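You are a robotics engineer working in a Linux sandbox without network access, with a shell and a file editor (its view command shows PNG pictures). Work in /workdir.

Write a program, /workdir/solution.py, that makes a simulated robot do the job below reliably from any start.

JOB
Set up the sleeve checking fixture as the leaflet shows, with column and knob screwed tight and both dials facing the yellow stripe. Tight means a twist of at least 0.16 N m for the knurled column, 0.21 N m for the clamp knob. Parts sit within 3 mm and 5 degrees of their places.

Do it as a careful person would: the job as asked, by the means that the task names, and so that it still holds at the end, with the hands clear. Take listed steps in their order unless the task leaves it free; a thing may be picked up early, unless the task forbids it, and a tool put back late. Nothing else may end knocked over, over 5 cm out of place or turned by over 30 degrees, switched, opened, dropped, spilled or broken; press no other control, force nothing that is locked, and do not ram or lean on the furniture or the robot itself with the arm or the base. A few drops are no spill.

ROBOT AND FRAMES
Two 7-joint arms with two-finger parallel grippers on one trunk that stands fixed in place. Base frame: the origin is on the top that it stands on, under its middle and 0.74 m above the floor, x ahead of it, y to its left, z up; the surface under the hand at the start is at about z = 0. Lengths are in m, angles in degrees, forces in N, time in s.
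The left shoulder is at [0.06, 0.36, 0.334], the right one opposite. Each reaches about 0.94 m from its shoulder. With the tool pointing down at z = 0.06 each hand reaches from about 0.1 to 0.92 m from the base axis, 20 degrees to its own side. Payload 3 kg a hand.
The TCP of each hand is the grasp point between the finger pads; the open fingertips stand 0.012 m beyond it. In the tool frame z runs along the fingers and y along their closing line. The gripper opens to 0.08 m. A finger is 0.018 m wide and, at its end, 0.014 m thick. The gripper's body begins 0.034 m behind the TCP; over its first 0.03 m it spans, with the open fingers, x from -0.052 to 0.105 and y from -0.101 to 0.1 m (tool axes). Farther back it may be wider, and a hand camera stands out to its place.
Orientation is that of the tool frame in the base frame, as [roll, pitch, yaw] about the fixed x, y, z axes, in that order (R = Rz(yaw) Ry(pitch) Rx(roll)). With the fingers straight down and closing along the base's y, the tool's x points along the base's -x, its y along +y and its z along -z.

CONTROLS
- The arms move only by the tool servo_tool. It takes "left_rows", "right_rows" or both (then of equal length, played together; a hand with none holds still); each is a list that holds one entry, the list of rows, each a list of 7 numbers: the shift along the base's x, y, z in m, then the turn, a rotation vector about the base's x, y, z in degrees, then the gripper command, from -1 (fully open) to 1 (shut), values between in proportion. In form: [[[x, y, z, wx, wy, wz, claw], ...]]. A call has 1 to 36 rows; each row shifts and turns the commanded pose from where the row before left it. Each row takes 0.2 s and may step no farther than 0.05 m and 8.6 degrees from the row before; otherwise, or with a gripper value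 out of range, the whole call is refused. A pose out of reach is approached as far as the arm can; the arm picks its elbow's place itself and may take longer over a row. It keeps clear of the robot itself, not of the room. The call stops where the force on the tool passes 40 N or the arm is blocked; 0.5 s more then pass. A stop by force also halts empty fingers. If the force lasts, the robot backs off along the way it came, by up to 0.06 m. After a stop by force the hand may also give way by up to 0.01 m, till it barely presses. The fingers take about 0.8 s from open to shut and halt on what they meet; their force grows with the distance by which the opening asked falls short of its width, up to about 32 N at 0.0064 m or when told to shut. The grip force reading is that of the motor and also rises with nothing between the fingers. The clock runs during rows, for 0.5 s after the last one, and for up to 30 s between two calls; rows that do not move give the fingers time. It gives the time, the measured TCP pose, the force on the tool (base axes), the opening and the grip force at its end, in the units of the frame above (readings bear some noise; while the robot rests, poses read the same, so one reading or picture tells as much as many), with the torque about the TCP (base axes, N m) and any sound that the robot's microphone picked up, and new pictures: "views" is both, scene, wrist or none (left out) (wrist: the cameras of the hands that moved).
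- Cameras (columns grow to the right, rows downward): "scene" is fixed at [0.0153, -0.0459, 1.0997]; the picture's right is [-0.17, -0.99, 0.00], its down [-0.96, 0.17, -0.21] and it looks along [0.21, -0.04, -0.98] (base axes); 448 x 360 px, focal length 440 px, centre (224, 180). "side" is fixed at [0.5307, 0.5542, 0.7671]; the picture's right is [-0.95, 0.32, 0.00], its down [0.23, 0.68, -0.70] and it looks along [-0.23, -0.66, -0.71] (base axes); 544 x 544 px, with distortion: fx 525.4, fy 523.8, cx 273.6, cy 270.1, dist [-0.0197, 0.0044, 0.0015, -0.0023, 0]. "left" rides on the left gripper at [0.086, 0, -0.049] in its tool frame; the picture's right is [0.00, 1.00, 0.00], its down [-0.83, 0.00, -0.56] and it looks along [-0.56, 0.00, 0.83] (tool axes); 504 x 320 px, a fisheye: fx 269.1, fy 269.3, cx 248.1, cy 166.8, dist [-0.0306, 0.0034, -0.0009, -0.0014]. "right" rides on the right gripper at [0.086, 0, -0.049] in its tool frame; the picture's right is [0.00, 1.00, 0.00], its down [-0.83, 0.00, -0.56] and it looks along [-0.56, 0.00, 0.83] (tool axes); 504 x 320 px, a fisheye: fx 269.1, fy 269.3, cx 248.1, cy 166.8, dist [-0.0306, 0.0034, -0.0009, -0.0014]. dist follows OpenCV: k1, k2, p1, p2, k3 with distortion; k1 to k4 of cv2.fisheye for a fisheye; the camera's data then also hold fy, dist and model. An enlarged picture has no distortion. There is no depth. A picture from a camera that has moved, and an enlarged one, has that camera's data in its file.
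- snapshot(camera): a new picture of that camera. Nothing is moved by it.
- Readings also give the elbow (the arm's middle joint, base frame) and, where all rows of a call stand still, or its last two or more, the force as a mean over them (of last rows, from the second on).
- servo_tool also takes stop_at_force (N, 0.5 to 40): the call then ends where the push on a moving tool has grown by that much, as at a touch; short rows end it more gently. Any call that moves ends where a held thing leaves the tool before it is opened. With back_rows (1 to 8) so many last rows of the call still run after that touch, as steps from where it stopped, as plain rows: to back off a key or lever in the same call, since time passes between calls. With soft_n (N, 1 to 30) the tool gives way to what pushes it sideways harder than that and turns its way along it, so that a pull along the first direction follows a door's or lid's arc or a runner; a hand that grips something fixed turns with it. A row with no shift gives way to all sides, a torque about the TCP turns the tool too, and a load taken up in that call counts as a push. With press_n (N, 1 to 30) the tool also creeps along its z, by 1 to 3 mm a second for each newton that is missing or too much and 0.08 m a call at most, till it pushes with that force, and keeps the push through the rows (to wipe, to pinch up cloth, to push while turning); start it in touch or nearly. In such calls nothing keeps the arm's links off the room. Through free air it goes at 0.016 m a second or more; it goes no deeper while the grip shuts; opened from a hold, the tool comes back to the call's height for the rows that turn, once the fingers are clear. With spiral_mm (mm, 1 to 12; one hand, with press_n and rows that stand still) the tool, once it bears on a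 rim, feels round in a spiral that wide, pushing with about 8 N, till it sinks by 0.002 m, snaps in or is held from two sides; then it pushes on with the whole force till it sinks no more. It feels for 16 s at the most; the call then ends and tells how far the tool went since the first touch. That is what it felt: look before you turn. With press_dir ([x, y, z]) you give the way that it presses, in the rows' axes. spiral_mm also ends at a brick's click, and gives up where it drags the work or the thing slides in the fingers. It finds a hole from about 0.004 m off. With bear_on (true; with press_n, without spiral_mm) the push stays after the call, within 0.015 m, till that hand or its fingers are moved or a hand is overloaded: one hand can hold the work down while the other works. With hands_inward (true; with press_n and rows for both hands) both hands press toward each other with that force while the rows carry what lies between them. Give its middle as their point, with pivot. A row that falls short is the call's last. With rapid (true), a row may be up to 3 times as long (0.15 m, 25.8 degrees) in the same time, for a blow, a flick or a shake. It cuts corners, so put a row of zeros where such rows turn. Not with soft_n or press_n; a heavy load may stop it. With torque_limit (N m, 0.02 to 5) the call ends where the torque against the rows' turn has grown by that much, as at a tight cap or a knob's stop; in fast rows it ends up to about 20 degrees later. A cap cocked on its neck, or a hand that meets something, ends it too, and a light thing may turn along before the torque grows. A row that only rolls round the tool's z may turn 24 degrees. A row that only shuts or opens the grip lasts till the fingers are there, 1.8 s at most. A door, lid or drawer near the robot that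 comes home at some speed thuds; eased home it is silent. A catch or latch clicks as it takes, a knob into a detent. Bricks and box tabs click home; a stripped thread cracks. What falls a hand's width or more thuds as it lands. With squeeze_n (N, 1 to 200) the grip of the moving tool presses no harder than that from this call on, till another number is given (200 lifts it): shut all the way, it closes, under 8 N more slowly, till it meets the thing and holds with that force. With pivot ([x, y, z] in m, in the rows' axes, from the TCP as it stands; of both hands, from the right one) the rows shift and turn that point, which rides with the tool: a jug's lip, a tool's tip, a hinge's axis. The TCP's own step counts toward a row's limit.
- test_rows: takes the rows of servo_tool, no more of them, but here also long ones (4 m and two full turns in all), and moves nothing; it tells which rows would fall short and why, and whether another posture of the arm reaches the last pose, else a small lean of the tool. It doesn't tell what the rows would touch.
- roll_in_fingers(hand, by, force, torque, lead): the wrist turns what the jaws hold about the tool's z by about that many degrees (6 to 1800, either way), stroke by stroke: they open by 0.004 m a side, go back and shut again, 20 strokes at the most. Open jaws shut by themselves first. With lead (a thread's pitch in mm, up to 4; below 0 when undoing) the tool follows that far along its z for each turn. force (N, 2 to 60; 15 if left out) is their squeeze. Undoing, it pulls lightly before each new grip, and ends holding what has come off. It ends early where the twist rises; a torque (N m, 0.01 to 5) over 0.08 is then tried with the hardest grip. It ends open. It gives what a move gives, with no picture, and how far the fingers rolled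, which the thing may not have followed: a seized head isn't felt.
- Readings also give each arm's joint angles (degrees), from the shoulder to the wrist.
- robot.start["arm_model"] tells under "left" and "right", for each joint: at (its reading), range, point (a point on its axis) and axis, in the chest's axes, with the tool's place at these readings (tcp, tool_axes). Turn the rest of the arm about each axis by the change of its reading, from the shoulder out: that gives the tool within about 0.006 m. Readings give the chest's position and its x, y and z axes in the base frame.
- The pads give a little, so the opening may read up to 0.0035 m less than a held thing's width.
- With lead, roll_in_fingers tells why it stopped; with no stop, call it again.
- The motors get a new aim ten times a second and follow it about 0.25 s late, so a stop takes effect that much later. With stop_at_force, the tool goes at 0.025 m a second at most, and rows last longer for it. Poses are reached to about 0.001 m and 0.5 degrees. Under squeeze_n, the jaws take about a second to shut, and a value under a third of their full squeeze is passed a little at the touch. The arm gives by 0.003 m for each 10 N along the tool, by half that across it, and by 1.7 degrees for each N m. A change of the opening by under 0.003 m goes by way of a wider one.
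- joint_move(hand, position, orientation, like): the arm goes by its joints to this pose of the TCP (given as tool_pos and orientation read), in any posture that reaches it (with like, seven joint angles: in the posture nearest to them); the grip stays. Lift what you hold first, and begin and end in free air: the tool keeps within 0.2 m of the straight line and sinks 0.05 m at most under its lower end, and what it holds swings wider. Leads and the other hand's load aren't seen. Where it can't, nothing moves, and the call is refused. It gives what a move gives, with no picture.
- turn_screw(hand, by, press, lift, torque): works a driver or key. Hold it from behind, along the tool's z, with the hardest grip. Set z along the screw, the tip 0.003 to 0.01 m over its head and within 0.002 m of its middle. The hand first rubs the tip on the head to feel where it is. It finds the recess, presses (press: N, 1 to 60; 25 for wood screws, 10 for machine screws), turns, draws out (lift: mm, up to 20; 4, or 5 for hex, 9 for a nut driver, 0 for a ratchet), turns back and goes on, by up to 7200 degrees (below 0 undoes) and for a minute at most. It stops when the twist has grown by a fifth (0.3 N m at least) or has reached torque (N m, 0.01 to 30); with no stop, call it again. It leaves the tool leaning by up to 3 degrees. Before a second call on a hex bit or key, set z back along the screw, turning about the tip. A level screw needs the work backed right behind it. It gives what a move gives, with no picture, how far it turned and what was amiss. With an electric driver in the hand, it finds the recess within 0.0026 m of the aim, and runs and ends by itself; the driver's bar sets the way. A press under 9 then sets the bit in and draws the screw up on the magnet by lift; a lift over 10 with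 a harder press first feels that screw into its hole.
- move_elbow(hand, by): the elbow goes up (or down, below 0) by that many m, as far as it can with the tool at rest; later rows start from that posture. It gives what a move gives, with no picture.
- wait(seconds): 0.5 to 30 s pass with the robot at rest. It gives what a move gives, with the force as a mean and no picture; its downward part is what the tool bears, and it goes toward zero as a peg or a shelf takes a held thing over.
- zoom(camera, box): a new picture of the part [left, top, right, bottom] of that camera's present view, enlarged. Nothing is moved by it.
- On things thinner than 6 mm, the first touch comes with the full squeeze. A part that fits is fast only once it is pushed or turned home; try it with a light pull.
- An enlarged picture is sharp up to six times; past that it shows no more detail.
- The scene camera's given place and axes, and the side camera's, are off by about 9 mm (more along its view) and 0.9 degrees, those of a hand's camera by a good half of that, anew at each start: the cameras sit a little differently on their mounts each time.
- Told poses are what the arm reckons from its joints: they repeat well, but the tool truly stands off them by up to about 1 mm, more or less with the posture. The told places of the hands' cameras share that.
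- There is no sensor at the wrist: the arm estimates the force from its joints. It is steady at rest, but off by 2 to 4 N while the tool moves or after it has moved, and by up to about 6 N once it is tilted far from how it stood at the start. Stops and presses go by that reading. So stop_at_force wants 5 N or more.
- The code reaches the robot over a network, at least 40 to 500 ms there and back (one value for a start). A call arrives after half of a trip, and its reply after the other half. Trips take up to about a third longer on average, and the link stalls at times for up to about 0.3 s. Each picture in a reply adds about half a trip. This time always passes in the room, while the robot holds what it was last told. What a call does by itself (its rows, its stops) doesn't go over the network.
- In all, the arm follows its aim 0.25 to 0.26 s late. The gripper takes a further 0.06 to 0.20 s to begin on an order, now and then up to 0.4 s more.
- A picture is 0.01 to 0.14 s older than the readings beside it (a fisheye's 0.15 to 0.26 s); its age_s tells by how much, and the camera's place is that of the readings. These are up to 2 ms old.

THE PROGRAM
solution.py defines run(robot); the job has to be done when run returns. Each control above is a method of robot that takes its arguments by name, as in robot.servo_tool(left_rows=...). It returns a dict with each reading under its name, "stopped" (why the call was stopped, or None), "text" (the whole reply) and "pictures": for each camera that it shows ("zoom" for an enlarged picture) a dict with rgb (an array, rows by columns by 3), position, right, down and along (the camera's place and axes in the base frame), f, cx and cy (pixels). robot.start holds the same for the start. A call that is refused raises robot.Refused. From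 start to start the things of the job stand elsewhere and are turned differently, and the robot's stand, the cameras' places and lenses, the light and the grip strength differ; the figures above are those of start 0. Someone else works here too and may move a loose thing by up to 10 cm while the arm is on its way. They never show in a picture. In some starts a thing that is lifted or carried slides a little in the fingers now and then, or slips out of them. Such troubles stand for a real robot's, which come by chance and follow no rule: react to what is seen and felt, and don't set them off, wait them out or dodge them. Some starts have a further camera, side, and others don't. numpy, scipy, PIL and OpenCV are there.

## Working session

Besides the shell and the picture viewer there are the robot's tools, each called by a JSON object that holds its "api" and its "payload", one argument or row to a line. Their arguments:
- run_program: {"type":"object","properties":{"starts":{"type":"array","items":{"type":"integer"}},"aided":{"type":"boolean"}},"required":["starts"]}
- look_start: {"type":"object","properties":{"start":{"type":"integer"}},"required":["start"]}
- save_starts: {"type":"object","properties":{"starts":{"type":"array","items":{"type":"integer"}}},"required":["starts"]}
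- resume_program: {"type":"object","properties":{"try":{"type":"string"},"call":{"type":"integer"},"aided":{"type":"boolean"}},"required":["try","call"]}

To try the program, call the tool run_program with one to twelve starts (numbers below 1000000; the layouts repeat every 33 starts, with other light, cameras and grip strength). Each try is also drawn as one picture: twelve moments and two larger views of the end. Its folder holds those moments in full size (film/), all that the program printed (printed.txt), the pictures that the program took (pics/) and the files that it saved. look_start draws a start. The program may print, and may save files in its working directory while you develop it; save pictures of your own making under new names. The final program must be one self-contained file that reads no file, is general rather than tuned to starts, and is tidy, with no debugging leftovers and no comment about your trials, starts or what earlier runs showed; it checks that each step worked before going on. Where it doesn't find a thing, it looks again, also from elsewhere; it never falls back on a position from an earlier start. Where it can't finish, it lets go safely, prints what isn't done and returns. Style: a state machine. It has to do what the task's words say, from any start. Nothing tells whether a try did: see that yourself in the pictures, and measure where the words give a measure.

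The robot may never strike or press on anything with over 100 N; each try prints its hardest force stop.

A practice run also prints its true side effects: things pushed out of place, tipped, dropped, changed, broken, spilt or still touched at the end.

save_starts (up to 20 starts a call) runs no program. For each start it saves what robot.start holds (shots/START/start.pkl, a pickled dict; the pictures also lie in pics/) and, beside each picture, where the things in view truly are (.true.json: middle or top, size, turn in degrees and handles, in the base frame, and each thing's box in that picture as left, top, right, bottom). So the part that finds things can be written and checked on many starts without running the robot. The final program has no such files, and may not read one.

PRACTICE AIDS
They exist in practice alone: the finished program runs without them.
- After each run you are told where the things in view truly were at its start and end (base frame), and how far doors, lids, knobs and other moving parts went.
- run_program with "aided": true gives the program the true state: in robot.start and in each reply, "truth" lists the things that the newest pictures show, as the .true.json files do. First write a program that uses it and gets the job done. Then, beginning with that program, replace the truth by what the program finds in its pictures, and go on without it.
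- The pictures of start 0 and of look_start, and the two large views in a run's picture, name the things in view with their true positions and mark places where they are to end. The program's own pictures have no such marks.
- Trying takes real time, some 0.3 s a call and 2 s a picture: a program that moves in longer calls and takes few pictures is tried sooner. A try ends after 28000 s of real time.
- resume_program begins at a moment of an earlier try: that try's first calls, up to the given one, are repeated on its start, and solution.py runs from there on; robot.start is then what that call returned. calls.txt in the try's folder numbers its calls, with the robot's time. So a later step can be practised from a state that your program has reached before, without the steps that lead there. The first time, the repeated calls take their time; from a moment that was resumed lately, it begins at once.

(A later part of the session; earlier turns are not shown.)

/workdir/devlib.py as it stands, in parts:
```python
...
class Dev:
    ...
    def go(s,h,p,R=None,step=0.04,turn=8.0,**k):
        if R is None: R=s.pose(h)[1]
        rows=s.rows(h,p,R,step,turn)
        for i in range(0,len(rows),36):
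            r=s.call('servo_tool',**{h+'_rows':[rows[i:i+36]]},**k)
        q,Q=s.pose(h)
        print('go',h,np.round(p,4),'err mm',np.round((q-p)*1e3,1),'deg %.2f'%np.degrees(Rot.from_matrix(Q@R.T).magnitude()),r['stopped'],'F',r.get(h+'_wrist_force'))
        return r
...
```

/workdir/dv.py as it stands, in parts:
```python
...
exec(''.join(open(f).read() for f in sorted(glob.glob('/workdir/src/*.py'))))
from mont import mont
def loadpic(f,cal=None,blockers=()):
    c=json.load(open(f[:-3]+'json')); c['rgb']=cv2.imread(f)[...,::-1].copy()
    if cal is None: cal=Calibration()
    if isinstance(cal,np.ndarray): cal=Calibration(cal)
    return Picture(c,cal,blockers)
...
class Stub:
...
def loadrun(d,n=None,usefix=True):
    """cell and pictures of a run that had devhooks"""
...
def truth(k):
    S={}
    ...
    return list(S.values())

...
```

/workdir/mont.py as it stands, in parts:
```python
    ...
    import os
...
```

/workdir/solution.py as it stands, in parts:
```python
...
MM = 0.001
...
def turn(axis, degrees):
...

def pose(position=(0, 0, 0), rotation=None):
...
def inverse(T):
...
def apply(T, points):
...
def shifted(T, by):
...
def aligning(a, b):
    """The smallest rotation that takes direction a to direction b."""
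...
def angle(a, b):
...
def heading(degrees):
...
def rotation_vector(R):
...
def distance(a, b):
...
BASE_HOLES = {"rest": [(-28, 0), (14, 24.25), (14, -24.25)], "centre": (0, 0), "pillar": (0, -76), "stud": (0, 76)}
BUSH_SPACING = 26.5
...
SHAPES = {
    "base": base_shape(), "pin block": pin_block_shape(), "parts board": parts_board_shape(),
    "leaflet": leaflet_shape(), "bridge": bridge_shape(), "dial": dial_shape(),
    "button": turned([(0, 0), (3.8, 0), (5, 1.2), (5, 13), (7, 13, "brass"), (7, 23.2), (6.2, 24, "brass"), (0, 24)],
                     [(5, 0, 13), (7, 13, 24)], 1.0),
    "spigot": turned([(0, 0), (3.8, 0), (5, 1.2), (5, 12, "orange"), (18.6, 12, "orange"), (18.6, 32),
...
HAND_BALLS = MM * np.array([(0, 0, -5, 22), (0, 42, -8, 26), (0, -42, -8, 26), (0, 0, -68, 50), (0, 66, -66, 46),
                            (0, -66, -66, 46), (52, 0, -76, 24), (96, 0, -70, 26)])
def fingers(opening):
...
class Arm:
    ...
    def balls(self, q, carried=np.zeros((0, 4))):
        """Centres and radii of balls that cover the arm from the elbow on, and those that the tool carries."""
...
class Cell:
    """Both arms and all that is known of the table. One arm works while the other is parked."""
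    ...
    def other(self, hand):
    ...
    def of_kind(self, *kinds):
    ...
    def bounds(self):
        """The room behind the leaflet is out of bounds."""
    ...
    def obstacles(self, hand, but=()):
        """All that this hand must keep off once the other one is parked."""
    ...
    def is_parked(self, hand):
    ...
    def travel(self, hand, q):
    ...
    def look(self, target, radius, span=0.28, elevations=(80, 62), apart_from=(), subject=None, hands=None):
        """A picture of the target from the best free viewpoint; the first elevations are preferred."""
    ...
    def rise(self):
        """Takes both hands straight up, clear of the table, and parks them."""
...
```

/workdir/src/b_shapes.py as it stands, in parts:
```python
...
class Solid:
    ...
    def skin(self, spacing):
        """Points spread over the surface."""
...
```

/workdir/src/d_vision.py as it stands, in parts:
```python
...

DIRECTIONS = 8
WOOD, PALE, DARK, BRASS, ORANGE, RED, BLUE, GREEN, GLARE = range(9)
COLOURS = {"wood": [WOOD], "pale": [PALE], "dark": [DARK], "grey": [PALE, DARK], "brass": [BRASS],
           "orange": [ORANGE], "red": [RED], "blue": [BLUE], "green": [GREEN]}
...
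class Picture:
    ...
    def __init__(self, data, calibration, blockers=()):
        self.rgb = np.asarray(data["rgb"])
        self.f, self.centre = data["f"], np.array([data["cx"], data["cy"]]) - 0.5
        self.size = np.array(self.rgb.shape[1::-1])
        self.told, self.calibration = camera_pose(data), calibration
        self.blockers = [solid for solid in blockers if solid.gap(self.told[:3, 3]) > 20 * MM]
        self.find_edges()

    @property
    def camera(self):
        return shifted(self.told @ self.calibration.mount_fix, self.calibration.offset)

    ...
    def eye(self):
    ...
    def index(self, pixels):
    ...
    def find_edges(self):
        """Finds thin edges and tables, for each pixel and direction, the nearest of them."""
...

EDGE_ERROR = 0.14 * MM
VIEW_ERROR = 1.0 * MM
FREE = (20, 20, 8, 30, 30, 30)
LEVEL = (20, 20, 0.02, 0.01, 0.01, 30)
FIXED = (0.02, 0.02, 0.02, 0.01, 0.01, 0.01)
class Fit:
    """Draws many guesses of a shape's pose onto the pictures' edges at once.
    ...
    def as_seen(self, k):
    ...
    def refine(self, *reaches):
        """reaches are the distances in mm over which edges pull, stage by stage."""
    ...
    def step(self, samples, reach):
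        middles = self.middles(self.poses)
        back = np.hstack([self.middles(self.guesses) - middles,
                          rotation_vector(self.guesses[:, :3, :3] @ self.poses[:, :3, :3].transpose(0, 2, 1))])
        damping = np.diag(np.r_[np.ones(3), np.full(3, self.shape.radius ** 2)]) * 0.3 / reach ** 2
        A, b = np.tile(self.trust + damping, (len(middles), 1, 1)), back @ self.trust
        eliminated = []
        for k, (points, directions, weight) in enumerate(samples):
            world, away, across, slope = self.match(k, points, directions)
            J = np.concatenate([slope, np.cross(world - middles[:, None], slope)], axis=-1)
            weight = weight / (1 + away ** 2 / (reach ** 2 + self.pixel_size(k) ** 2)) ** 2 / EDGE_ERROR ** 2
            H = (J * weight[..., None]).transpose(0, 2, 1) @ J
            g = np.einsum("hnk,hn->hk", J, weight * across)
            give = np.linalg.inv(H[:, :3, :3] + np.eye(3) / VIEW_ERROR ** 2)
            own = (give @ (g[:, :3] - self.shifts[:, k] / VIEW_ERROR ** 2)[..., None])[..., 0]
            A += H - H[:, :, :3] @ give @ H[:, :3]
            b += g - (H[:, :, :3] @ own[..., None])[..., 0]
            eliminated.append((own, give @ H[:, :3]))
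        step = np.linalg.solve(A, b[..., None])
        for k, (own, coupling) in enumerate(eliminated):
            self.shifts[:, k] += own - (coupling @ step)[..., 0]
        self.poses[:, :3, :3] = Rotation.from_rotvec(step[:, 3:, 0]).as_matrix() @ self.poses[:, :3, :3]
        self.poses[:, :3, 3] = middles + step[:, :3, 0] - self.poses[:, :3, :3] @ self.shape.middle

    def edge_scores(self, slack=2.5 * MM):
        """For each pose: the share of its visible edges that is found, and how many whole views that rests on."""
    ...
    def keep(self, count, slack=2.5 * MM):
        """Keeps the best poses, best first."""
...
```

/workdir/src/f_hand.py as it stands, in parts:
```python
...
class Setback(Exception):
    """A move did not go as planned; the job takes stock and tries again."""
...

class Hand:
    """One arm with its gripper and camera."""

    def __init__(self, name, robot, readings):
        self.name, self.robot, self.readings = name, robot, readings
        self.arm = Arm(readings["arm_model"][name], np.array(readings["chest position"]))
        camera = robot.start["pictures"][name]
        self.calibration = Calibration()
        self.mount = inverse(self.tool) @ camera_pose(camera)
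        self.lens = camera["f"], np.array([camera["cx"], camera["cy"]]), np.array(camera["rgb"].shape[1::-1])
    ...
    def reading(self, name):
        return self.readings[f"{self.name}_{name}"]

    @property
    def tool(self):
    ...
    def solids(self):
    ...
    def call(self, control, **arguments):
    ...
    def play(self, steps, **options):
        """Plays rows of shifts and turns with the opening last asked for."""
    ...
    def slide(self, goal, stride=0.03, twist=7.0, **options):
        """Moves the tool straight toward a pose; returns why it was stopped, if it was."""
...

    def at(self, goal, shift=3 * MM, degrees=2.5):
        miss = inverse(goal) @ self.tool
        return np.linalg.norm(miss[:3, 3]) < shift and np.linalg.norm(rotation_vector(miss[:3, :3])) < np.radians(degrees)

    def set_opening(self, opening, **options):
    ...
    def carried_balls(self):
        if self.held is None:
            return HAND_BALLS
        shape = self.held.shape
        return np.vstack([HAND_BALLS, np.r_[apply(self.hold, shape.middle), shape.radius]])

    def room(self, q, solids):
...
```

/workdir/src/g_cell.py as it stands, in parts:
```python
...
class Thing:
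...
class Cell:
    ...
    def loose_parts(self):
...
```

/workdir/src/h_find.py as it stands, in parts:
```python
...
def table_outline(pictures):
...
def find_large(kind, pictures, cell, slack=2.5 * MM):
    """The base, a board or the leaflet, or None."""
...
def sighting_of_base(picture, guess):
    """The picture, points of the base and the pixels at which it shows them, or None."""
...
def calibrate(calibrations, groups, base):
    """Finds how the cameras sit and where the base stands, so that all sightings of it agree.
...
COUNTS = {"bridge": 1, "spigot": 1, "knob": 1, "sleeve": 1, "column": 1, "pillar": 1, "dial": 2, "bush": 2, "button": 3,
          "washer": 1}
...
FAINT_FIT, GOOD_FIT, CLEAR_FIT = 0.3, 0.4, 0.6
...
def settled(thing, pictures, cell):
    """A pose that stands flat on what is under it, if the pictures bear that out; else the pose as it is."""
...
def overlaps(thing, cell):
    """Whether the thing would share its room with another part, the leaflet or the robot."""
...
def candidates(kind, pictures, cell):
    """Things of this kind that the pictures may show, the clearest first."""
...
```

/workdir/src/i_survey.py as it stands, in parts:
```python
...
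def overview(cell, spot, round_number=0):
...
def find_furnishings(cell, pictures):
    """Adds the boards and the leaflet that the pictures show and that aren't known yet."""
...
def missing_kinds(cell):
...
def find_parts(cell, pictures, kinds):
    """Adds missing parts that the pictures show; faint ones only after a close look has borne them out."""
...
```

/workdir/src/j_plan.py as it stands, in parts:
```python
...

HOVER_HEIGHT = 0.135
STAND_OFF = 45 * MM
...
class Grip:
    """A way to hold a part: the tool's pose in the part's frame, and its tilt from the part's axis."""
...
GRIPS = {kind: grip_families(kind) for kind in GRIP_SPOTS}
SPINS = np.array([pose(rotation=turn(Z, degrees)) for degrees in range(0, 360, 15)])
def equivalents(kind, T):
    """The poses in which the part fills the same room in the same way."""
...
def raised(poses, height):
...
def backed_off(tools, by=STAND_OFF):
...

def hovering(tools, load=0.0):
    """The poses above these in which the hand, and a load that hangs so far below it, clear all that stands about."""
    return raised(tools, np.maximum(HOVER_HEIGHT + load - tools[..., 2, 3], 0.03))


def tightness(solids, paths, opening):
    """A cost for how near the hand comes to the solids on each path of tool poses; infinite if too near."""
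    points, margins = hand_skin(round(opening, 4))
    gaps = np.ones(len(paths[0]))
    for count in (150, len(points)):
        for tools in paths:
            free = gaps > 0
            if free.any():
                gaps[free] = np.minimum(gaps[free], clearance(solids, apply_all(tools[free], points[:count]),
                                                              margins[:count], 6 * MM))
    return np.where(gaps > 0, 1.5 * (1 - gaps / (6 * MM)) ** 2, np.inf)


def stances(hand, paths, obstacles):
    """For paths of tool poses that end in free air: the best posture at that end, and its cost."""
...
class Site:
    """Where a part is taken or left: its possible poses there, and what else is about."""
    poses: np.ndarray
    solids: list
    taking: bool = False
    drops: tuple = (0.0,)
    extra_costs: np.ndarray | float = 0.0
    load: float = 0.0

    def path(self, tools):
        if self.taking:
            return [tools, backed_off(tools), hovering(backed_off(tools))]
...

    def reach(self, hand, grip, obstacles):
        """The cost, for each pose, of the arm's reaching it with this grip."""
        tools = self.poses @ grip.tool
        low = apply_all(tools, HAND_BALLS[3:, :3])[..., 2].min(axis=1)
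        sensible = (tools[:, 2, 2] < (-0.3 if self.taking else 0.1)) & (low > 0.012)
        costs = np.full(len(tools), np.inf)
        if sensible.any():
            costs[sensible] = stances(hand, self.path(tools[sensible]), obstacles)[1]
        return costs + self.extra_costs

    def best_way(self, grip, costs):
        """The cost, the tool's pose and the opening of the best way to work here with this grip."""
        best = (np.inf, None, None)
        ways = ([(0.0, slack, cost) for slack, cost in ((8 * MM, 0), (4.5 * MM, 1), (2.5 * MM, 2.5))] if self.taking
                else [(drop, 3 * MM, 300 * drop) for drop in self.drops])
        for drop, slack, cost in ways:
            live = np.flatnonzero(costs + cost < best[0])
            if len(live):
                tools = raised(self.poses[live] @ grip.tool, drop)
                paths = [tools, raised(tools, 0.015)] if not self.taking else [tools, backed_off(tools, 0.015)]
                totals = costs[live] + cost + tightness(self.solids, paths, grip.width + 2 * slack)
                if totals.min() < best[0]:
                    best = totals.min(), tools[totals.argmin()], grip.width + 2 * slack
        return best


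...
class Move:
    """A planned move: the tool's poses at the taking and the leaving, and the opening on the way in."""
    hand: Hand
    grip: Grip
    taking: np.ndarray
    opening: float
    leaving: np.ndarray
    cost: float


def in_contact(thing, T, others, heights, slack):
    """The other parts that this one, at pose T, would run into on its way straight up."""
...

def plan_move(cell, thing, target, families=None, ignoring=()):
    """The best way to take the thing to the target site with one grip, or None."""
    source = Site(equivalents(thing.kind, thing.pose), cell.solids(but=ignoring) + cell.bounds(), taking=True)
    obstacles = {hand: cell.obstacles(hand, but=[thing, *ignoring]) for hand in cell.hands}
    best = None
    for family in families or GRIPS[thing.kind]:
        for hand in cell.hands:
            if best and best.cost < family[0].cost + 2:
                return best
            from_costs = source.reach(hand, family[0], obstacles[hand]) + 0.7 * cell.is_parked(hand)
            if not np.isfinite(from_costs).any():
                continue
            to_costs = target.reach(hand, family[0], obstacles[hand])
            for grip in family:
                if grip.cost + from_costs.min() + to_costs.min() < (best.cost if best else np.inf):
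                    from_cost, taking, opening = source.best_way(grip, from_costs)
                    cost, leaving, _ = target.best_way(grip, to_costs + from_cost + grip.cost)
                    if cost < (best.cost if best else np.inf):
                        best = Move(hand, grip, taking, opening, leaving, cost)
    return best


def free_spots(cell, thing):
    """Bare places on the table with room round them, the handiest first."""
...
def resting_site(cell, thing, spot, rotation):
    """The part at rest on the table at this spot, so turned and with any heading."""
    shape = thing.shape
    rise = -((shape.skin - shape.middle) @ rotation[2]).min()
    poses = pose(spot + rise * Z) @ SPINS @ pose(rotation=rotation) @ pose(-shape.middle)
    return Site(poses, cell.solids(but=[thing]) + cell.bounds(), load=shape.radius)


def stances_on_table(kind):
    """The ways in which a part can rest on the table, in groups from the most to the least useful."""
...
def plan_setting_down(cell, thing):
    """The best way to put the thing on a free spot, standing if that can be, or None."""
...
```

```bash
cd /workdir && python3 - <<'EOF'
p='src/b_shapes.py'; s=open(p).read()
s=s.replace("""        return self

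    def placed(""","""        self.balls = self.covering_balls()
        return self

    def covering_balls(self):
        sizes = np.ptp(self.skin, axis=0)
        ordered = self.skin[np.argsort(self.skin[:, sizes.argmax()])]
        pieces = np.array_split(ordered, int(round(sizes.max() / np.median(sizes))))
        middles = [(piece.min(axis=0) + piece.max(axis=0)) / 2 for piece in pieces]
        return np.array([[*middle, np.linalg.norm(piece - middle, axis=1).max()]
                         for piece, middle in zip(pieces, middles)])

    def placed(""")
open(p,'w').write(s)

p='src/f_hand.py'; s=open(p).read()
s=s.replace("""        if self.held is None:
            return HAND_BALLS
        shape = self.held.shape
        return np.vstack([HAND_BALLS, np.r_[apply(self.hold, shape.middle), shape.radius]])
""","""        return HAND_BALLS if self.held is None else loaded_hand(self.held.shape, self.hold)
""")
s=s.replace('''class Hand:
''','''def loaded_hand(shape, hold):
    """Balls that cover the hand and a part that it holds."""
    return np.vstack([HAND_BALLS, np.column_stack([apply(hold, shape.balls[:, :3]), shape.balls[:, 3]])])


class Hand:
''')
s=s.replace('''    def at(self, goal''','''    def creep(self, goal, force=14):
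        """Slides slowly through what should be free air."""
        stopped = self.slide(goal, stop_at_force=force)
        if stopped or not self.at(goal):
            raise Setback(f"the {self.name} hand was held up: {stopped}")

    def at(self, goal''')
open(p,'w').write(s)

p='src/d_vision.py'; s=open(p).read()
s=s.replace("""        self.find_edges()

""","""        self.correction, self.doubt = np.zeros(3), VIEW_ERROR
        self.find_edges()

""")
s=s.replace("self.calibration.mount_fix, self.calibration.offset)","self.calibration.mount_fix, self.calibration.offset + self.correction)")
s=s.replace("""            give = np.linalg.inv(H[:, :3, :3] + np.eye(3) / VIEW_ERROR ** 2)
            own = (give @ (g[:, :3] - self.shifts[:, k] / VIEW_ERROR ** 2)[..., None])[..., 0]""",
"""            firmness = self.pictures[k].doubt ** -2
            give = np.linalg.inv(H[:, :3, :3] + firmness * np.eye(3))
            own = (give @ (g[:, :3] - firmness * self.shifts[:, k])[..., None])[..., 0]""")
s=s.replace("""EDGE_ERROR = 0.14 * MM
VIEW_ERROR = 1.0 * MM
""","""EDGE_ERROR = 0.14 * MM
""").replace("""DIRECTIONS = 8
""","""DIRECTIONS = 8
VIEW_ERROR = 1.0 * MM
""")
open(p,'w').write(s)

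p='src/j_plan.py'; s=open(p).read()
a=s.index("def hovering("); b=s.index("def tightness(")
s=s[:a]+'''def hovering(tools, balls=HAND_BALLS, least=0.03):
    """The poses above these in which the hand clears all that stands about on the table."""
    lowest = (tools[..., 2, :3] @ balls[:, :3].T - balls[:, 3]).min(axis=-1) + tools[..., 2, 3]
    return raised(tools, np.maximum(HOVER_HEIGHT - lowest, least))


'''+s[b:]
s=s.replace("HOVER_HEIGHT = 0.135","HOVER_HEIGHT = 0.128")
a=s.index("    poses: np.ndarray\n    solids: list"); b=s.index("    def reach(")
s=s[:a]+'''    shape: Shape
    poses: np.ndarray
    solids: list
    taking: bool = False
    depth: float = 0.0
    drop: float = 0.0
    extra_costs: np.ndarray | float = 0.0

    def path(self, tools, grip):
        """From these poses of the tool out to free air."""
        if self.taking:
            return [tools, backed_off(tools), hovering(backed_off(tools))]
        return [tools, hovering(tools, loaded_hand(self.shape, inverse(grip.tool)), self.depth + 0.03)]

'''+s[b:]
s=s.replace("stances(hand, self.path(tools[sensible]), obstacles)","stances(hand, self.path(tools[sensible], grip), obstacles)")
s=s.replace("for drop in self.drops])","for drop in np.arange(0, self.drop + 0.1 * MM, 1.5 * MM)])")
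s=s.replace("""    source = Site(equivalents(thing.kind, thing.pose), cell.solids(but=ignoring) + cell.bounds(), taking=True)
""","""    source = taking_site(cell, thing, ignoring)
""")
s=s.replace('''def plan_move(''','''def taking_site(cell, thing, ignoring=()):
    return Site(thing.shape, equivalents(thing.kind, thing.pose), cell.solids(but=ignoring) + cell.bounds(), True)


def plan_move(''')
s=s.replace("return Site(poses, cell.solids(but=[thing]) + cell.bounds(), load=shape.radius)","return Site(shape, poses, cell.solids(but=[thing]) + cell.bounds())")
s=s.replace("""    opening: float
    leaving: np.ndarray
""","""    opening: float
    target: Site
    leaving: np.ndarray
""").replace("Move(hand, grip, taking, opening, leaving, cost)","Move(hand, grip, taking, opening, target, leaving, cost)")
s+='''

def plan_leaving(cell, hand, site):
    """The tool's pose for leaving the held part at this site, held as it now is, or None."""
    grip = Grip(inverse(hand.hold), hand.held_width, 0.0, 0.0)
    turns = np.linalg.norm(rotation_vector((site.poses @ grip.tool)[:, :3, :3] @ hand.tool[:3, :3].T), axis=1)
    return site.best_way(grip, site.reach(hand, grip, cell.obstacles(hand)) + 3 * turns)[1]


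def plan_turning(cell, dial, facing):
    """The best way to grip a standing dial by its faces and turn it on the spot to this rotation, or None."""
    source = taking_site(cell, dial)
    others = cell.solids(but=[dial])
    short_way = np.degrees(rotation_vector(facing @ dial.pose[:3, :3].T)[2])
    families = [family for family in GRIPS["dial"] if family[0].width < 0.03 and family[0].tilt == 0]
    moves = []
    for hand, family, degrees in itertools.product(cell.hands, families, (short_way, short_way - 360 * np.sign(short_way))):
        for grip in family[:6]:
            tools = np.array([dial.pose @ pose(rotation=turn(Z, part * degrees)) @ grip.tool
                              for part in np.linspace(1, 0, 9)])
            path = [*tools[:-1, None], *source.path(tools[-1:], grip)]
            cost = stances(hand, path, cell.obstacles(hand))[1] + tightness(others, tools[:, None], grip.width + 6 * MM)
            cost, taking, opening = source.best_way(grip, cost + grip.cost + abs(degrees) / 90 + cell.is_parked(hand))
            if taking is not None:
                moves.append((Move(hand, grip, taking, opening, source, tools[0], cost), path, degrees))
                break
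    return min(moves, key=lambda option: option[0].cost, default=None)
'''
open(p,'w').write(s)
EOF
cat > src/k_job.py <<'EOF'


# ---------------------------------------------------------------- close checks

def seen_shift(picture, thing, blockers):
    """How far off its believed place one picture shows a thing, or None if it isn't there."""
    offsets = [np.zeros(3), *(1.5 * MM * heading(degrees) for degrees in range(0, 360, 60))]
    fit = Fit(thing.shape, [shifted(thing.pose, offset) for offset in offsets], [picture], blockers,
              (0.5, 0.5, 0.02, 1, 1, 1.5) if thing.shape.loose else FIXED, samples=400)
    fit.guesses[:] = thing.pose
    fit.refine(2.5, 1.2, 0.5).keep(1, 3.5 * MM)
    shift = fit.middles(fit.as_seen(0))[0] - thing.middle
    log('    shift', thing.kind, (shift * 1e3).round(1), round(fit.score[0], 2), picture.n)  #dev
    return shift if fit.score[0] > FAINT_FIT else None


def seen_hold(hand, picture, blockers):
    """The held part's pose in the tool's frame as the picture shows it, or None."""
    expected = hand.tool @ hand.hold
    guesses = [hand.tool @ pose((x * MM, 0, z * MM), turn(Y, degrees)) @ hand.hold
               for x, z, degrees in itertools.product((-4, 0, 4), (-3, 0, 3, 7), (-24, -12, -5, 0, 5, 12, 24))]
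    fit = Fit(hand.held.shape, guesses, [picture], blockers, (3, 0.3, 3, 1, 15, 1.5), hand.tool[:3, :3], 80)
    fit.refine(2.5, 1.2).keep(8)
    fit.guesses[:], fit.samples = expected, 400
    fit.refine(0.8, 0.4).keep(1)
    hold = inverse(hand.tool) @ fit.as_seen(0)[0]
    log('    hold', hand.held.kind, ((apply(hold, hand.held.shape.middle) - apply(hand.hold, hand.held.shape.middle)) * 1e3).round(1), np.degrees(rotation_vector(hold[:3, :3] @ hand.hold[:3, :3].T)).round(1), round(fit.score[0], 2), picture.n, round(hand.opening * 1e3, 1))  #dev
    return hold if fit.score[0] > FAINT_FIT else None


def steady(picture, cell, base):
    """Corrects a picture's place so that it shows the base just where it stands."""
    shift = seen_shift(picture, base, cell.solids(but=[base]))
    if shift is not None:
        picture.correction, picture.doubt = picture.correction - shift, 0.3 * MM


def upright(T):
    return pose(T[:3, 3], aligning(T[:3, 2], Z) @ T[:3, :3])


# ---------------------------------------------------------------- the job

THREAD_PITCH = 1.5
TRIES_PER_SEAT = 10


@dataclass(eq=False)
class Seat:
    """A part's place on the base, in mm: how deep it goes onto what receives it, and how far it may fall home."""
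    kind: str
    place: tuple
    receiver: str
    depth: float
    drop: float = 0.0
    twist: float = 0.0
    filled_by: Thing | None = None
    tries: int = 0


def seats_in_order():
    stud, bushes = BASE_HOLES["stud"], (BUSH_SPACING, -BUSH_SPACING)
    return [*(Seat("button", (*hole, 9), "base", 13, 7.5) for hole in BASE_HOLES["rest"]),
            Seat("spigot", (*BASE_HOLES["centre"], 10), "base", 12, 4.5),
            Seat("column", (*stud, 22), "base", 14, twist=0.24),
            Seat("pillar", (*BASE_HOLES["pillar"], 10), "base", 12, 1.5),
            Seat("sleeve", (0, 0, 33), "spigot", 11, 3),
            Seat("bridge", (0, 0, 82), "column", 29, 3),
            Seat("washer", (*stud, 94), "column", 17, 9),
            Seat("knob", (*stud, 102), "column", 9, twist=0.3),
            *(Seat("bush", (0, y, 83), "bridge", 11, 4.5) for y in bushes),
            *(Seat("dial", (0, y, 66), "bush", 37, 9) for y in bushes)]


class State(Enum):
    SURVEY = auto()
    CHOOSE = auto()
    SEARCH = auto()
    EXAMINE = auto()
    PLAN = auto()
    TAKE = auto()
    CARRY = auto()
    SET_DOWN = auto()
    INSERT = auto()
    SCREW = auto()
    CHECK = auto()
    FACE_DIALS = auto()
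    REVIEW = auto()
    RECOVER = auto()
    GIVE_UP = auto()
    DONE = auto()


class Job:
    """The state machine. Each state is a method that returns the next state."""

    def __init__(self, robot):
        self.cell = Cell(robot)
        self.seats = seats_in_order()
        self.base = self.seat = self.thing = self.move = None
        self.to_seat = False
        self.last_seen = {}
        self.setbacks = self.reviews = 0
        self.trouble = ""

    def run(self):
        state = State.SURVEY
        while state is not State.DONE:
            log(state.name, self.thing and self.thing.kind, CLOCK(self))  #dev
            try:
                state = getattr(self, state.name.lower())()
            except (Setback, self.cell.hands[0].robot.Refused) as setback:
                self.trouble, self.setbacks = str(setback), self.setbacks + 1
                log('   !!', state.name, setback)  #dev
                if isinstance(setback, Slip):
                    self.lose(setback.thing, setback.place)
                state = State.DONE if state is State.GIVE_UP else State.RECOVER

    # ---- helpers

    def goal(self, seat):
        return self.base.pose @ pose(MM * np.array(seat.place))

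    def seat_site(self, ignoring=()):
        seat, cell = self.seat, self.cell
        poses = self.goal(seat) @ SPINS if seat.kind == "dial" else equivalents(seat.kind, self.goal(seat))
        if seat.kind == "bridge":
            poses = poses[:2]
        return Site(SHAPES[seat.kind], poses, cell.solids(but=[self.thing, *ignoring]) + cell.bounds(),
                    depth=seat.depth * MM, drop=seat.drop * MM)

    def lose(self, thing, place):
        self.cell.things = [other for other in self.cell.things if other is not thing]
        self.last_seen[thing.kind] = place

    def go_above(self, hand, path):
        """Travels to the free end of a path of tool poses, in a posture from which the arm can follow it."""
        q, cost = stances(hand, [tool.reshape(1, 4, 4) for tool in path], self.cell.obstacles(hand, but=[self.thing]))
        if not np.isfinite(cost[0]):
            raise Setback(f"the {hand.name} arm does not reach there")
        self.cell.travel(hand, q[0])

    def withdraw(self, hand):
        hand.slide(hovering(hand.tool, hand.carried_balls(), 0.045), stride=0.02)

    def let_go(self, hand):
        thing, hand.held = hand.held, None
        thing.pose = hand.tool @ hand.hold
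        hand.set_opening(hand.held_width + 6 * MM)
        self.withdraw(hand)

    def close_on(self, thing, move, path, squeeze=200):
        """Goes down the path and shuts the fingers on the part; False if it isn't there any more."""
        hand = move.hand
        self.go_above(hand, path)
        hand.set_opening(move.opening)
        hand.creep(backed_off(move.taking))
        picture = self.cell.picture(hand, thing.middle, thing.shape.radius + 0.015)
        shift = seen_shift(picture, thing, self.cell.solids(but=[thing]))
        if shift is not None:
            taking = shifted(move.taking, shift * [1, 1, 0])
            hand.slide(backed_off(taking, 0.8 * STAND_OFF))
            hand.slide(taking, stop_at_force=10)
            if hand.at(taking):
                hand.set_opening(0.0, squeeze_n=squeeze)
                log('    closed', round(hand.opening * 1e3, 1), np.round(hand.reading('wrist_force'), 1))  #dev
                if -4 * MM < hand.opening - move.grip.width < 2 * MM:
                    return True
                hand.set_opening(move.opening)
            hand.slide(backed_off(taking), stride=0.015)
        self.withdraw(hand)
        return False

    def look_at_hold(self, hand):
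        """Takes a picture of the held part and what is under it, and notes how it sits in the fingers."""
        shape = hand.held.shape
        picture = self.cell.picture(hand, apply(hand.tool @ hand.hold, shape.middle) - 0.012 * Z, shape.radius + 0.03)
        hold = seen_hold(hand, picture, self.cell.solids())
        if hold is not None:
            hand.hold = hold
        return picture

    def sits_in_seat(self, seat, thing, pictures):
        """Whether the pictures show the part home in its seat; None if they don't show that place."""
        goal = self.goal(seat)
        if seat.kind == "dial":
            goal = pose(goal[:3, 3], upright(thing.pose)[:3, :3])
        fit = Fit(thing.shape, [raised(goal, height * MM) for height in (0, 2, 4, 7, 11)], pictures,
                  self.cell.solids(but=[thing]), (1, 1, 6, 3, 3, 15 if seat.kind == "dial" else 1), samples=300)
        fit.refine(2, 1, 0.5).keep(1)
        off = fit.middles(fit.poses)[0] - apply(goal, thing.shape.middle)
        lean = angle(fit.poses[0][:3, 2], Z)
        log('    seated', seat.kind, (off * 1e3).round(1), round(lean, 1), round(fit.score[0], 2), fit.edge_scores()[1].round(2), [p.n for p in pictures], TRUTH(thing))  #dev
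        if fit.edge_scores()[1][0] < 0.35:
            return None
        home = fit.score[0] > FAINT_FIT and np.linalg.norm(off) < 2.2 * MM and lean < 4.5
        if home:
            thing.pose = pose(goal[:3, 3], upright(fit.poses[0])[:3, :3]) if seat.kind == "dial" else goal
        return home

    def fixture_pictures(self, target, radius, count, subject=None):
        pictures = []
        for _ in range(count):
            pictures += filter(None, [self.cell.look(target, radius, 0.27, (42, 54, 66), pictures, subject)])
        for picture in pictures:
            steady(picture, self.cell, self.base)
        return pictures

    # ---- states

    def survey(self):
        self.cell.rise()
        self.base = survey(self.cell)
        return State.CHOOSE

    def choose(self):
        """Takes up the first seat that is still empty, and a part for it."""
        self.seat = next((seat for seat in self.seats if seat.filled_by is None), None)
        if self.seat is None:
            return State.FACE_DIALS
        self.seat.tries += 1
        if self.seat.tries > TRIES_PER_SEAT:
            return State.GIVE_UP
        parts = [thing for thing in self.cell.loose_parts() if thing.kind == self.seat.kind]
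        if not parts:
            return State.SEARCH
        place = self.goal(self.seat)[:3, 3]
        self.thing = min(parts, key=lambda thing: distance(thing.middle, place) + 0.3 * thing.mishaps)
        return State.EXAMINE

    def search(self):
        if search(self.cell, self.seat.kind, self.last_seen.get(self.seat.kind)):
            return State.CHOOSE
        self.trouble = f"no {self.seat.kind} was found"
        return State.GIVE_UP

    def examine(self):
        place = self.thing.middle
        if not examine(self.cell, self.thing):
            self.last_seen[self.thing.kind] = place
            find_parts(self.cell, list(filter(None, [overview(self.cell, place * [1, 1, 0])])), [self.thing.kind])
            return State.CHOOSE
        return State.PLAN

    def plan(self):
        """Plans a move to the seat; failing that, one that clears the way or gives a better grip."""
        cell, thing, seat = self.cell, self.thing, self.seat
        loose = cell.loose_parts()
        in_the_way = in_contact(thing, thing.pose, loose, (0.008, 0.02, 0.04), -2.5 * MM)
        if not in_the_way and thing.kind == seat.kind:
            in_the_way = in_contact(thing, self.goal(seat), loose, (0.0, 0.02, 0.04), 1 * MM)
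            families = GRIPS[thing.kind]
            if seat.twist:
                families = [[grip for grip in families[0] if abs(grip.tool[0, 3]) < 0.1 * MM]]
            self.move, self.to_seat = None if in_the_way else plan_move(cell, thing, self.seat_site(), families), True
            if self.move:
                return State.TAKE
            near = [other for other in loose if other is not thing and min(
                distance(other.middle, thing.middle), distance(other.middle, self.goal(seat)[:3, 3])) < 0.16]
            in_the_way += [other for other in near if not in_the_way
                           and plan_move(cell, thing, self.seat_site([other]), families, [other])]
        if in_the_way:
            self.thing = min(in_the_way, key=lambda other: other.mishaps)
            self.thing.mishaps += 1
            if self.thing.mishaps < 4:
                return State.EXAMINE
        self.move, self.to_seat = plan_setting_down(cell, self.thing), False
        if self.move is None:
            self.thing.mishaps += 1
            raise Setback(f"there is no way to grip the {self.thing.kind}")
        return State.TAKE

    def take(self):
        move, thing, hand = self.move, self.thing, self.move.hand
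        log('    plan', hand.name, 'tilt', move.grip.tilt, 'cost', round(move.cost, 1), 'open', round((move.opening - move.grip.width) * 500, 1), 'to_seat', self.to_seat, 'pad', (inverse(move.grip.tool)[:3, 3] * 1e3).round(1), 'leave', move.leaving[:3, 3].round(4))  #dev
        if not self.close_on(thing, move, taking_site(self.cell, thing).path(move.taking, move.grip)):
            thing.mishaps += 1
            return State.CHOOSE
        hand.held, hand.hold, hand.held_width = thing, inverse(move.grip.tool), move.grip.width
        hand.slide(raised(hand.tool, 0.02), stride=0.005)
        self.withdraw(hand)
        return State.CARRY

    def carry(self):
        """Brings the part over its target, and makes sure that it can be left there as it now sits."""
        move, hand = self.move, self.move.hand
        for _ in range(2):
            grip = Grip(inverse(hand.hold), hand.held_width, 0.0, 0.0)
            self.go_above(hand, move.target.path(move.leaving, grip))
            self.look_at_hold(hand)
            move.leaving = plan_leaving(self.cell, hand, move.target)
            if move.leaving is None:
                raise Setback(f"the {self.thing.kind} has shifted too far in the fingers")
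            if np.linalg.norm(rotation_vector(move.leaving[:3, :3] @ hand.tool[:3, :3].T)) < 0.2:
                break
        return State.INSERT if self.to_seat else State.SET_DOWN

    def set_down(self):
        hand, leaving = self.move.hand, self.move.leaving
        hand.slide(pose(np.r_[leaving[:2, 3], hand.tool[2, 3]], leaving[:3, :3]))
        hand.creep(raised(leaving, 0.015))
        hand.slide(raised(leaving, -2.5 * MM), stride=0.002, stop_at_force=6)
        self.let_go(hand)
        return State.CHOOSE

    def insert(self):
        """Lines the part up by sight and lowers it; where it stands on a rim, it feels for the way in."""
        seat, hand = self.seat, self.move.hand
        goal, leaving = self.goal(seat), self.move.leaving
        part = leaving @ hand.hold
        drop, above = part[2, 3] - goal[2, 3], (seat.depth + 6) * MM
        receiver = min(self.cell.of_kind(seat.receiver), key=lambda thing: distance(thing.middle, goal[:3, 3]))
        seated = pose(goal[:3, 3], part[:3, :3])

        def height():
            return (hand.tool @ hand.hold)[2, 3] - goal[2, 3]

        def engaged():
            return height() < (seat.depth * MM - 1.5 * MM if seat.twist else drop + 2.5 * MM)

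        hand.slide(pose(np.r_[leaving[:2, 3], hand.tool[2, 3]], leaving[:3, :3]))
        for _ in range(3):
            hand.creep(raised(seated @ inverse(hand.hold), above))
            shift = seen_shift(self.look_at_hold(hand), receiver,
                               self.cell.solids(but=[receiver]) + hand.held.shape.placed(hand.tool @ hand.hold))
            aim = shifted(seated, 0 * Z if shift is None else shift * [1, 1, 0]) @ inverse(hand.hold)
            hand.slide(raised(aim, above - 2 * MM), stride=0.003, twist=2)
            stopped = hand.slide(raised(aim, drop - (0 if drop > MM else 1.5 * MM)), stride=0.003, stop_at_force=9)
            log('    down', round(height() * 1e3, 1), 'drop', round(drop * 1e3, 1), bool(stopped), np.round(hand.reading('wrist_force'), 1))  #dev
            if not engaged():
                reply = hand.play([np.zeros(6)], press_n=10, spiral_mm=4, press_dir=[0, 0, -1])
                log('    spiral', round(height() * 1e3, 1), ((hand.tool - aim)[:2, 3] * 1e3).round(1), reply['stopped'], reply['text'][:300])  #dev
            if engaged() or height() < seat.depth * MM / 2:
                if seat.twist:
                    return State.SCREW
                self.let_go(hand)
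                return State.CHECK
            hand.slide(raised(hand.tool, above - height()), stride=0.005)
        raise Setback(f"the {seat.kind} does not go in")

    def screw(self):
        hand, seat = self.move.hand, self.seat
        self.thing.pose, hand.held = hand.tool @ hand.hold, None
        tight = False
        for _ in range(4):
            reply = hand.call("roll_in_fingers", hand=hand.name, by=1800, force=15, torque=seat.twist, lead=THREAD_PITCH)
            log('    roll', round(((hand.tool @ hand.hold)[2, 3] - self.goal(seat)[2, 3]) * 1e3, 1), reply['stopped'], reply['text'][:400])  #dev
            tight = "torque asked" in reply["text"]
            if tight or (hand.tool @ hand.hold)[2, 3] < self.goal(seat)[2, 3] - 4 * MM:
                break
        hand.set_opening(hand.held_width + 10 * MM)
        self.withdraw(hand)
        if not tight:
            raise Setback(f"the {seat.kind} did not tighten")
        return State.CHECK

    def check(self):
        seat, thing = self.seat, self.thing
        target = apply(self.goal(seat), thing.shape.middle)
        pictures = []
        for _ in range(2):
            pictures += self.fixture_pictures(target, max(0.07, thing.shape.radius + 0.02), 1, thing)
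            if pictures and self.sits_in_seat(seat, thing, pictures):
                seat.filled_by, thing.fitted = thing, True
                break
        return State.CHOOSE

    def face_dials(self):
        """Turns each dial in its bush until it is seen to face the stripe."""
        for seat in (seat for seat in self.seats if seat.kind == "dial"):
            self.thing = dial = seat.filled_by
            for _ in range(4):
                if not self.sits_in_seat(seat, dial, self.fixture_pictures(dial.middle, 0.08, 2, dial)):
                    seat.filled_by, dial.fitted = None, False
                    return State.CHOOSE
                log('    facing', round(angle(dial.pose[:3, 0], self.base.pose[:3, 0]), 1))  #dev
                if angle(dial.pose[:3, 0], self.base.pose[:3, 0]) < 2.5:
                    break
                self.turn_dial(dial)
        return State.REVIEW

    def turn_dial(self, dial):
        option = plan_turning(self.cell, dial, self.base.pose[:3, :3])
        if option is None:
            raise Setback("there is no way to turn the dial")
        move, path, degrees = option
        hand = move.hand
        log('    turn', hand.name, round(degrees), round(move.cost, 1))  #dev
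        if self.close_on(dial, move, path, squeeze=12):
            count = int(abs(degrees) / 6) + 1
            for done in range(0, count, 36):
                hand.play([np.r_[0, 0, 0, 0, 0, degrees / count]] * min(36, count - done))
            dial.pose = pose(dial.pose[:3, 3], upright(hand.tool @ inverse(move.grip.tool))[:3, :3])
            hand.set_opening(move.grip.width + 6 * MM)
            self.withdraw(hand)

    def review(self):
        """Looks the whole fixture over once more, with the hands clear of it."""
        self.reviews += 1
        pictures = self.fixture_pictures(apply(self.base.pose, 0.08 * Z), 0.11, 3)
        for seat in self.seats:
            self.sits_in_seat(seat, seat.filled_by, pictures)
        self.cell.rise()
        print("The fixture is set up.")
        return State.DONE

    def recover(self):
        """Gets the hands clear, and puts down what one of them still holds."""
        if self.setbacks > 40 or (self.base is None and self.setbacks > 2):
            return State.GIVE_UP
        for hand in self.cell.hands:
            if hand.held is None and hand.asked_opening < hand.opening - 3 * MM:
                hand.set_opening(hand.opening + 8 * MM)
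            if not self.cell.is_parked(hand):
                self.withdraw(hand)
            if hand.held:
                self.thing, self.to_seat = hand.held, False
                self.thing.pose = hand.tool @ hand.hold
                for rotations, spot in itertools.product(stances_on_table(self.thing.kind), free_spots(self.cell, self.thing)):
                    for rotation in rotations:
                        self.move.target = resting_site(self.cell, self.thing, spot, rotation)
                        self.move.leaving = plan_leaving(self.cell, hand, self.move.target)
                        if self.move.leaving is not None:
                            return State.CARRY
                return State.GIVE_UP
        return State.CHOOSE if self.base else State.SURVEY

    def give_up(self):
        undone = [seat.kind for seat in self.seats if seat.filled_by is None] or ["the dials' facing"]
        print(f"Not done: {', '.join(undone)} ({self.trouble}).")
        for hand in self.cell.hands:
            if hand.held:
                hand.slide(raised(hand.tool, -hand.tool[2, 3]), stop_at_force=8)
                self.let_go(hand)
        self.cell.rise()
        return State.DONE


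def run(robot):
    Job(robot).run()
EOF
cat > devhooks.py <<'EOF'
import builtins,pickle,time
_LOG=open('log.txt','w')
def log(*a): builtins.print(*a,file=_LOG,flush=True)
PICLOG=[]; _T0=time.time(); _TR={}
NAMES={'rest button':'button','centring spigot':'spigot','guide pillar':'pillar','master sleeve':'sleeve','gauge bridge':'bridge','thick washer':'washer','stem bush':'bush','dial gauge':'dial','knurled column':'column','clamp knob':'knob'}
def CLOCK(job): return f"t={job.cell.hands[0].readings.get('time_s',0):.0f} real={time.time()-_T0:.0f} cpu={time.process_time():.0f}"
def TRUTH(thing):
    m=[(distance(t['centre'],thing.middle),t) for t in _TR.get('t',[]) if NAMES.get(t['name'])==thing.kind]
    if not m: return ''
    t=min(m,key=lambda v:v[0])[1]
    return f"| truth err {((thing.middle-t['centre'])*1e3).round(1)} tilt {t['tilt']} yaw {t['yaw']}"
_cp=Cell.picture
def _picture(s,hand,target,radius):
    p=_cp(s,hand,target,radius)
    PICLOG.append(dict(hand=hand.name,target=target,readings={k:v for k,v in hand.readings.items() if k.startswith(('left_','right_'))},fix=hand.calibration.mount_fix.copy(),offset=hand.calibration.offset.copy(),
        things=[(t.kind,t.pose.copy(),t.fitted,t is hand.held) for t in s.things],hold=hand.hold,outline=s.outline,truth=_TR.get('t')))
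    p.n=len(PICLOG)-1
    pickle.dump(PICLOG,open('piclog.pkl','wb')); return p
Cell.picture=_picture
_run=run
def run(robot):
    z=robot.zoom
    class R:
        def __getattr__(s,n): return getattr(robot,n)
        def zoom(s,**k):
            r=z(**k)
            if r.get('truth'): _TR['t']=r['truth'] if isinstance(r['truth'],list) else r['truth'].get('things',[])
            return r
    try: _run(R())
    except Exception:
        import traceback; log(traceback.format_exc()); raise
    log('END',round(time.time()-_T0))
EOF
cat > build.sh <<'EOF'
#!/bin/bash
# build.sh dev|final
cd /workdir
if [ "$1" = final ]; then cat src/*.py | grep -v '#dev$' > solution.py; else cat src/*.py devhooks.py > solution.py; fi
python3 -m py_compile solution.py && wc -l solution.py
EOF
chmod +x build.sh; ./build.sh dev
python3 - <<'EOF'
p='/workdir/dv.py'; s=open(p).read()
s=s.replace("from mont import mont\n","from mont import mont\nlog=print\ndef TRUTH(t): return ''\ndef CLOCK(j): return ''\n")
open(p,'w').write(s)
EOF
```

```text
2282 solution.py
```

```bash
cd /workdir && cat > t1.py <<'EOF'
from dv import *
def prep(d):
    k=int(d.split('start')[1]); c,P=loadrun(d)
    base=find_large('base',P[:21],c,20*MM); c.things.append(base)
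    S=[[s] for p in P[22::2] for s in [sighting_of_base(p,base.pose)] if s]
    calibrate([h.calibration for h in c.hands],S,base); P=P[:21]
    c.outline=table_outline(P); find_furnishings(c,P)
    for kind in COUNTS:
        for t in candidates(kind,P,c):
            if kind in missing_kinds(c) and not overlaps(t,c) and any(x['kind']==kind and distance(x['centre'],t.middle)<0.02 for x in truth(k)): t.pose=settled(t,P,c); c.things.append(t)
    print(missing_kinds(c))
    pickle.dump(([(t.kind,t.pose) for t in c.things],c.outline),open(f'tmp/things{k}.pkl','wb'))
if __name__=='__main__': prep(sys.argv[1])
EOF
(python3 t1.py runs/015_start0 | cut -c1-300 & python3 t1.py runs/015_start26 | cut -c1-300; wait)
cat > t2.py <<'EOF'
from dv import *
def dry(k,things,outline):
    j=Job(Stub(k)); c=j.cell; c.outline=outline; c.things=[Thing(a,b) for a,b in things]; j.base=c.of_kind('base')[0]
    for h in c.hands: h.readings[h.name+'_joint angles']=np.degrees(c.parking[h])
    st=State.CHOOSE; n=0
    while st is not State.FACE_DIALS and n<80:
        n+=1
        if st is State.CHOOSE: st=j.choose()
        elif st is State.EXAMINE: st=State.PLAN
        elif st is State.PLAN:
            t=time.time()
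            try: st=j.plan()
            except Setback as e: print('  !!',e); st=State.CHOOSE
            dt=time.time()-t
        elif st is State.TAKE:
            m=j.move; T=m.leaving@inverse(m.grip.tool)
            print(f"{j.thing.kind:7s}{m.hand.name:6s} tilt{m.grip.tilt:4d} cost {m.cost:4.1f} slack {(m.opening-m.grip.width)*500:.1f} seat {j.to_seat} hold {(inverse(m.grip.tool)[:3,3]*1e3).round(1)} drop {(T[2,3]-j.goal(j.seat)[2,3])*1e3:.1f} yaw {np.degrees(np.arctan2(m.leaving[1,1],m.leaving[0,1])):.0f} {dt:.1f}s")
            j.thing.pose=T
            if j.to_seat: j.thing.pose[:3,3]=j.goal(j.seat)[:3,3]; j.thing.fitted=True; j.seat.filled_by=j.thing
            st=State.CHOOSE
        elif st is State.SEARCH: print('missing',j.seat.kind); t=Thing(j.seat.kind,j.goal(j.seat),fitted=True); c.things.append(t); j.seat.filled_by=t; st=State.CHOOSE
        else: print(st); break
    for d in c.of_kind('dial'):
        t=time.time(); o=plan_turning(c,d,j.base.pose[:3,:3]); print('turn',o and (o[0].hand.name,round(o[2]),round(o[0].cost,1)),round(time.time()-t,1)); d.pose[:3,:3]=j.base.pose[:3,:3]
if __name__=='__main__':
  for k in (0,26): print('==',k); dry(k,*pickle.load(open(f'tmp/things{k}.pkl','rb')))
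EOF
python3 t2.py
```

```text
calibrated 0.38 [-1.2, -1.7, -11.6, 1.0, 4.9, 0.1, 0.1, 0.7, 0.1, -0.1, 0.6, -10.8, 1.8, 3.5, -2.0, -0.1, -0.7, 0.2] [[-0.6, 0.4, -0.4], [-0.7, 0.3, -0.0], [0.1, -0.0, -0.3], [0.1, 0.5, -0.2], [0.1, 0.3, -0.2], [1.4, -1.3, 4.9], [-0.1, -0.6, -0.3], [0.3, 0.1, -0.1], [-0.0, 0.0, -0.1], [-0.0, -0.3, 0
[]
calibrated 0.38 [1.9, -1.4, 0.2, -6.5, -1.5, 2.3, -0.4, -0.4, -0.1, -2.0, 1.6, 8.8, 3.2, -2.0, 1.2, 0.4, 0.4, -0.0] [[-0.2, -0.0, -0.3], [0.3, -0.2, -0.3], [-0.4, -0.1, 1.5], [-0.2, -0.2, -0.2], [0.1, -0.2, -0.0], [0.0, 0.3, -0.0], [-0.2, -0.1, -0.4], [0.1, 0.1, 0.9], [0.3, 0.3, -0.4], [-0.2, 0.2, 1
[]
== 0
button left   tilt   0 cost  4.1 slack 8.0 seat True hold [ 0.   0.  25.5] drop 3.0 yaw -120 0.8s
button left   tilt   0 cost  2.8 slack 8.0 seat True hold [ 0.   0.  25.5] drop 3.0 yaw 90 1.3s
button left   tilt  38 cost  8.9 slack 8.0 seat True hold [-15.4   0.   21.1] drop 6.0 yaw 30 9.1s
spigot left   tilt   0 cost  5.9 slack 8.0 seat True hold [ 0.  0. 36.] drop 3.0 yaw 90 10.2s
column left   tilt   0 cost  2.6 slack 8.0 seat True hold [ 0.   0.  61.3] drop -0.0 yaw 30 0.7s
pillar left   tilt-112 cost 10.1 slack 8.0 seat False hold [44.5  0.  -9. ] drop 0.0 yaw -75 22.0s
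pillar left   tilt  71 cost 13.6 slack 8.0 seat True hold [-58.6   0.   29.2] drop 0.0 yaw -105 4.3s
sleeve left   tilt  52 cost  7.7 slack 8.0 seat True hold [-17.3   0.   16.5] drop 0.0 yaw 90 5.4s
  !! there is no way to grip the bridge
  !! there is no way to grip the bridge
  !! there is no way to grip the bridge
  !! there is no way to grip the bridge
  !! there is no way to grip the bridge
  !! there is no way to grip the bridge
  !! there is no way to grip the bridge
  !! there is no way to grip the bridge
  !! there is no way to grip the bridge
  !! there is no way to grip the bridge
State.GIVE_UP
turn None 1.4
turn None 1.4
== 26
button left   tilt   0 cost  6.0 slack 8.0 seat True hold [ 4.  0. 25.] drop 4.5 yaw 75 6.1s
button left   tilt   0 cost  2.8 slack 8.0 seat True hold [ 0.   0.  25.5] drop 3.0 yaw -120 1.0s
button left   tilt   0 cost  2.8 slack 8.0 seat True hold [ 0.   0.  25.5] drop 3.0 yaw -120 1.0s
spigot right  tilt  38 cost  6.6 slack 8.0 seat True hold [-17.9   0.   29.4] drop -0.0 yaw 150 9.0s
column left   tilt   0 cost  3.7 slack 8.0 seat True hold [ 0.   0.  61.3] drop 0.0 yaw -120 0.4s
pillar left   tilt  30 cost  5.3 slack 8.0 seat True hold [-31.    0.   56.7] drop 0.0 yaw 30 2.2s
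sleeve right  tilt  45 cost  6.4 slack 8.0 seat True hold [-10.6   0.   17.1] drop 0.0 yaw 90 5.7s
  !! there is no way to grip the bridge
  !! there is no way to grip the bridge
  !! there is no way to grip the bridge
  !! there is no way to grip the bridge
  !! there is no way to grip the bridge
  !! there is no way to grip the bridge
  !! there is no way to grip the bridge
  !! there is no way to grip the bridge
  !! there is no way to grip the bridge
  !! there is no way to grip the bridge
State.GIVE_UP
turn None 0.8
turn None 1.1
```

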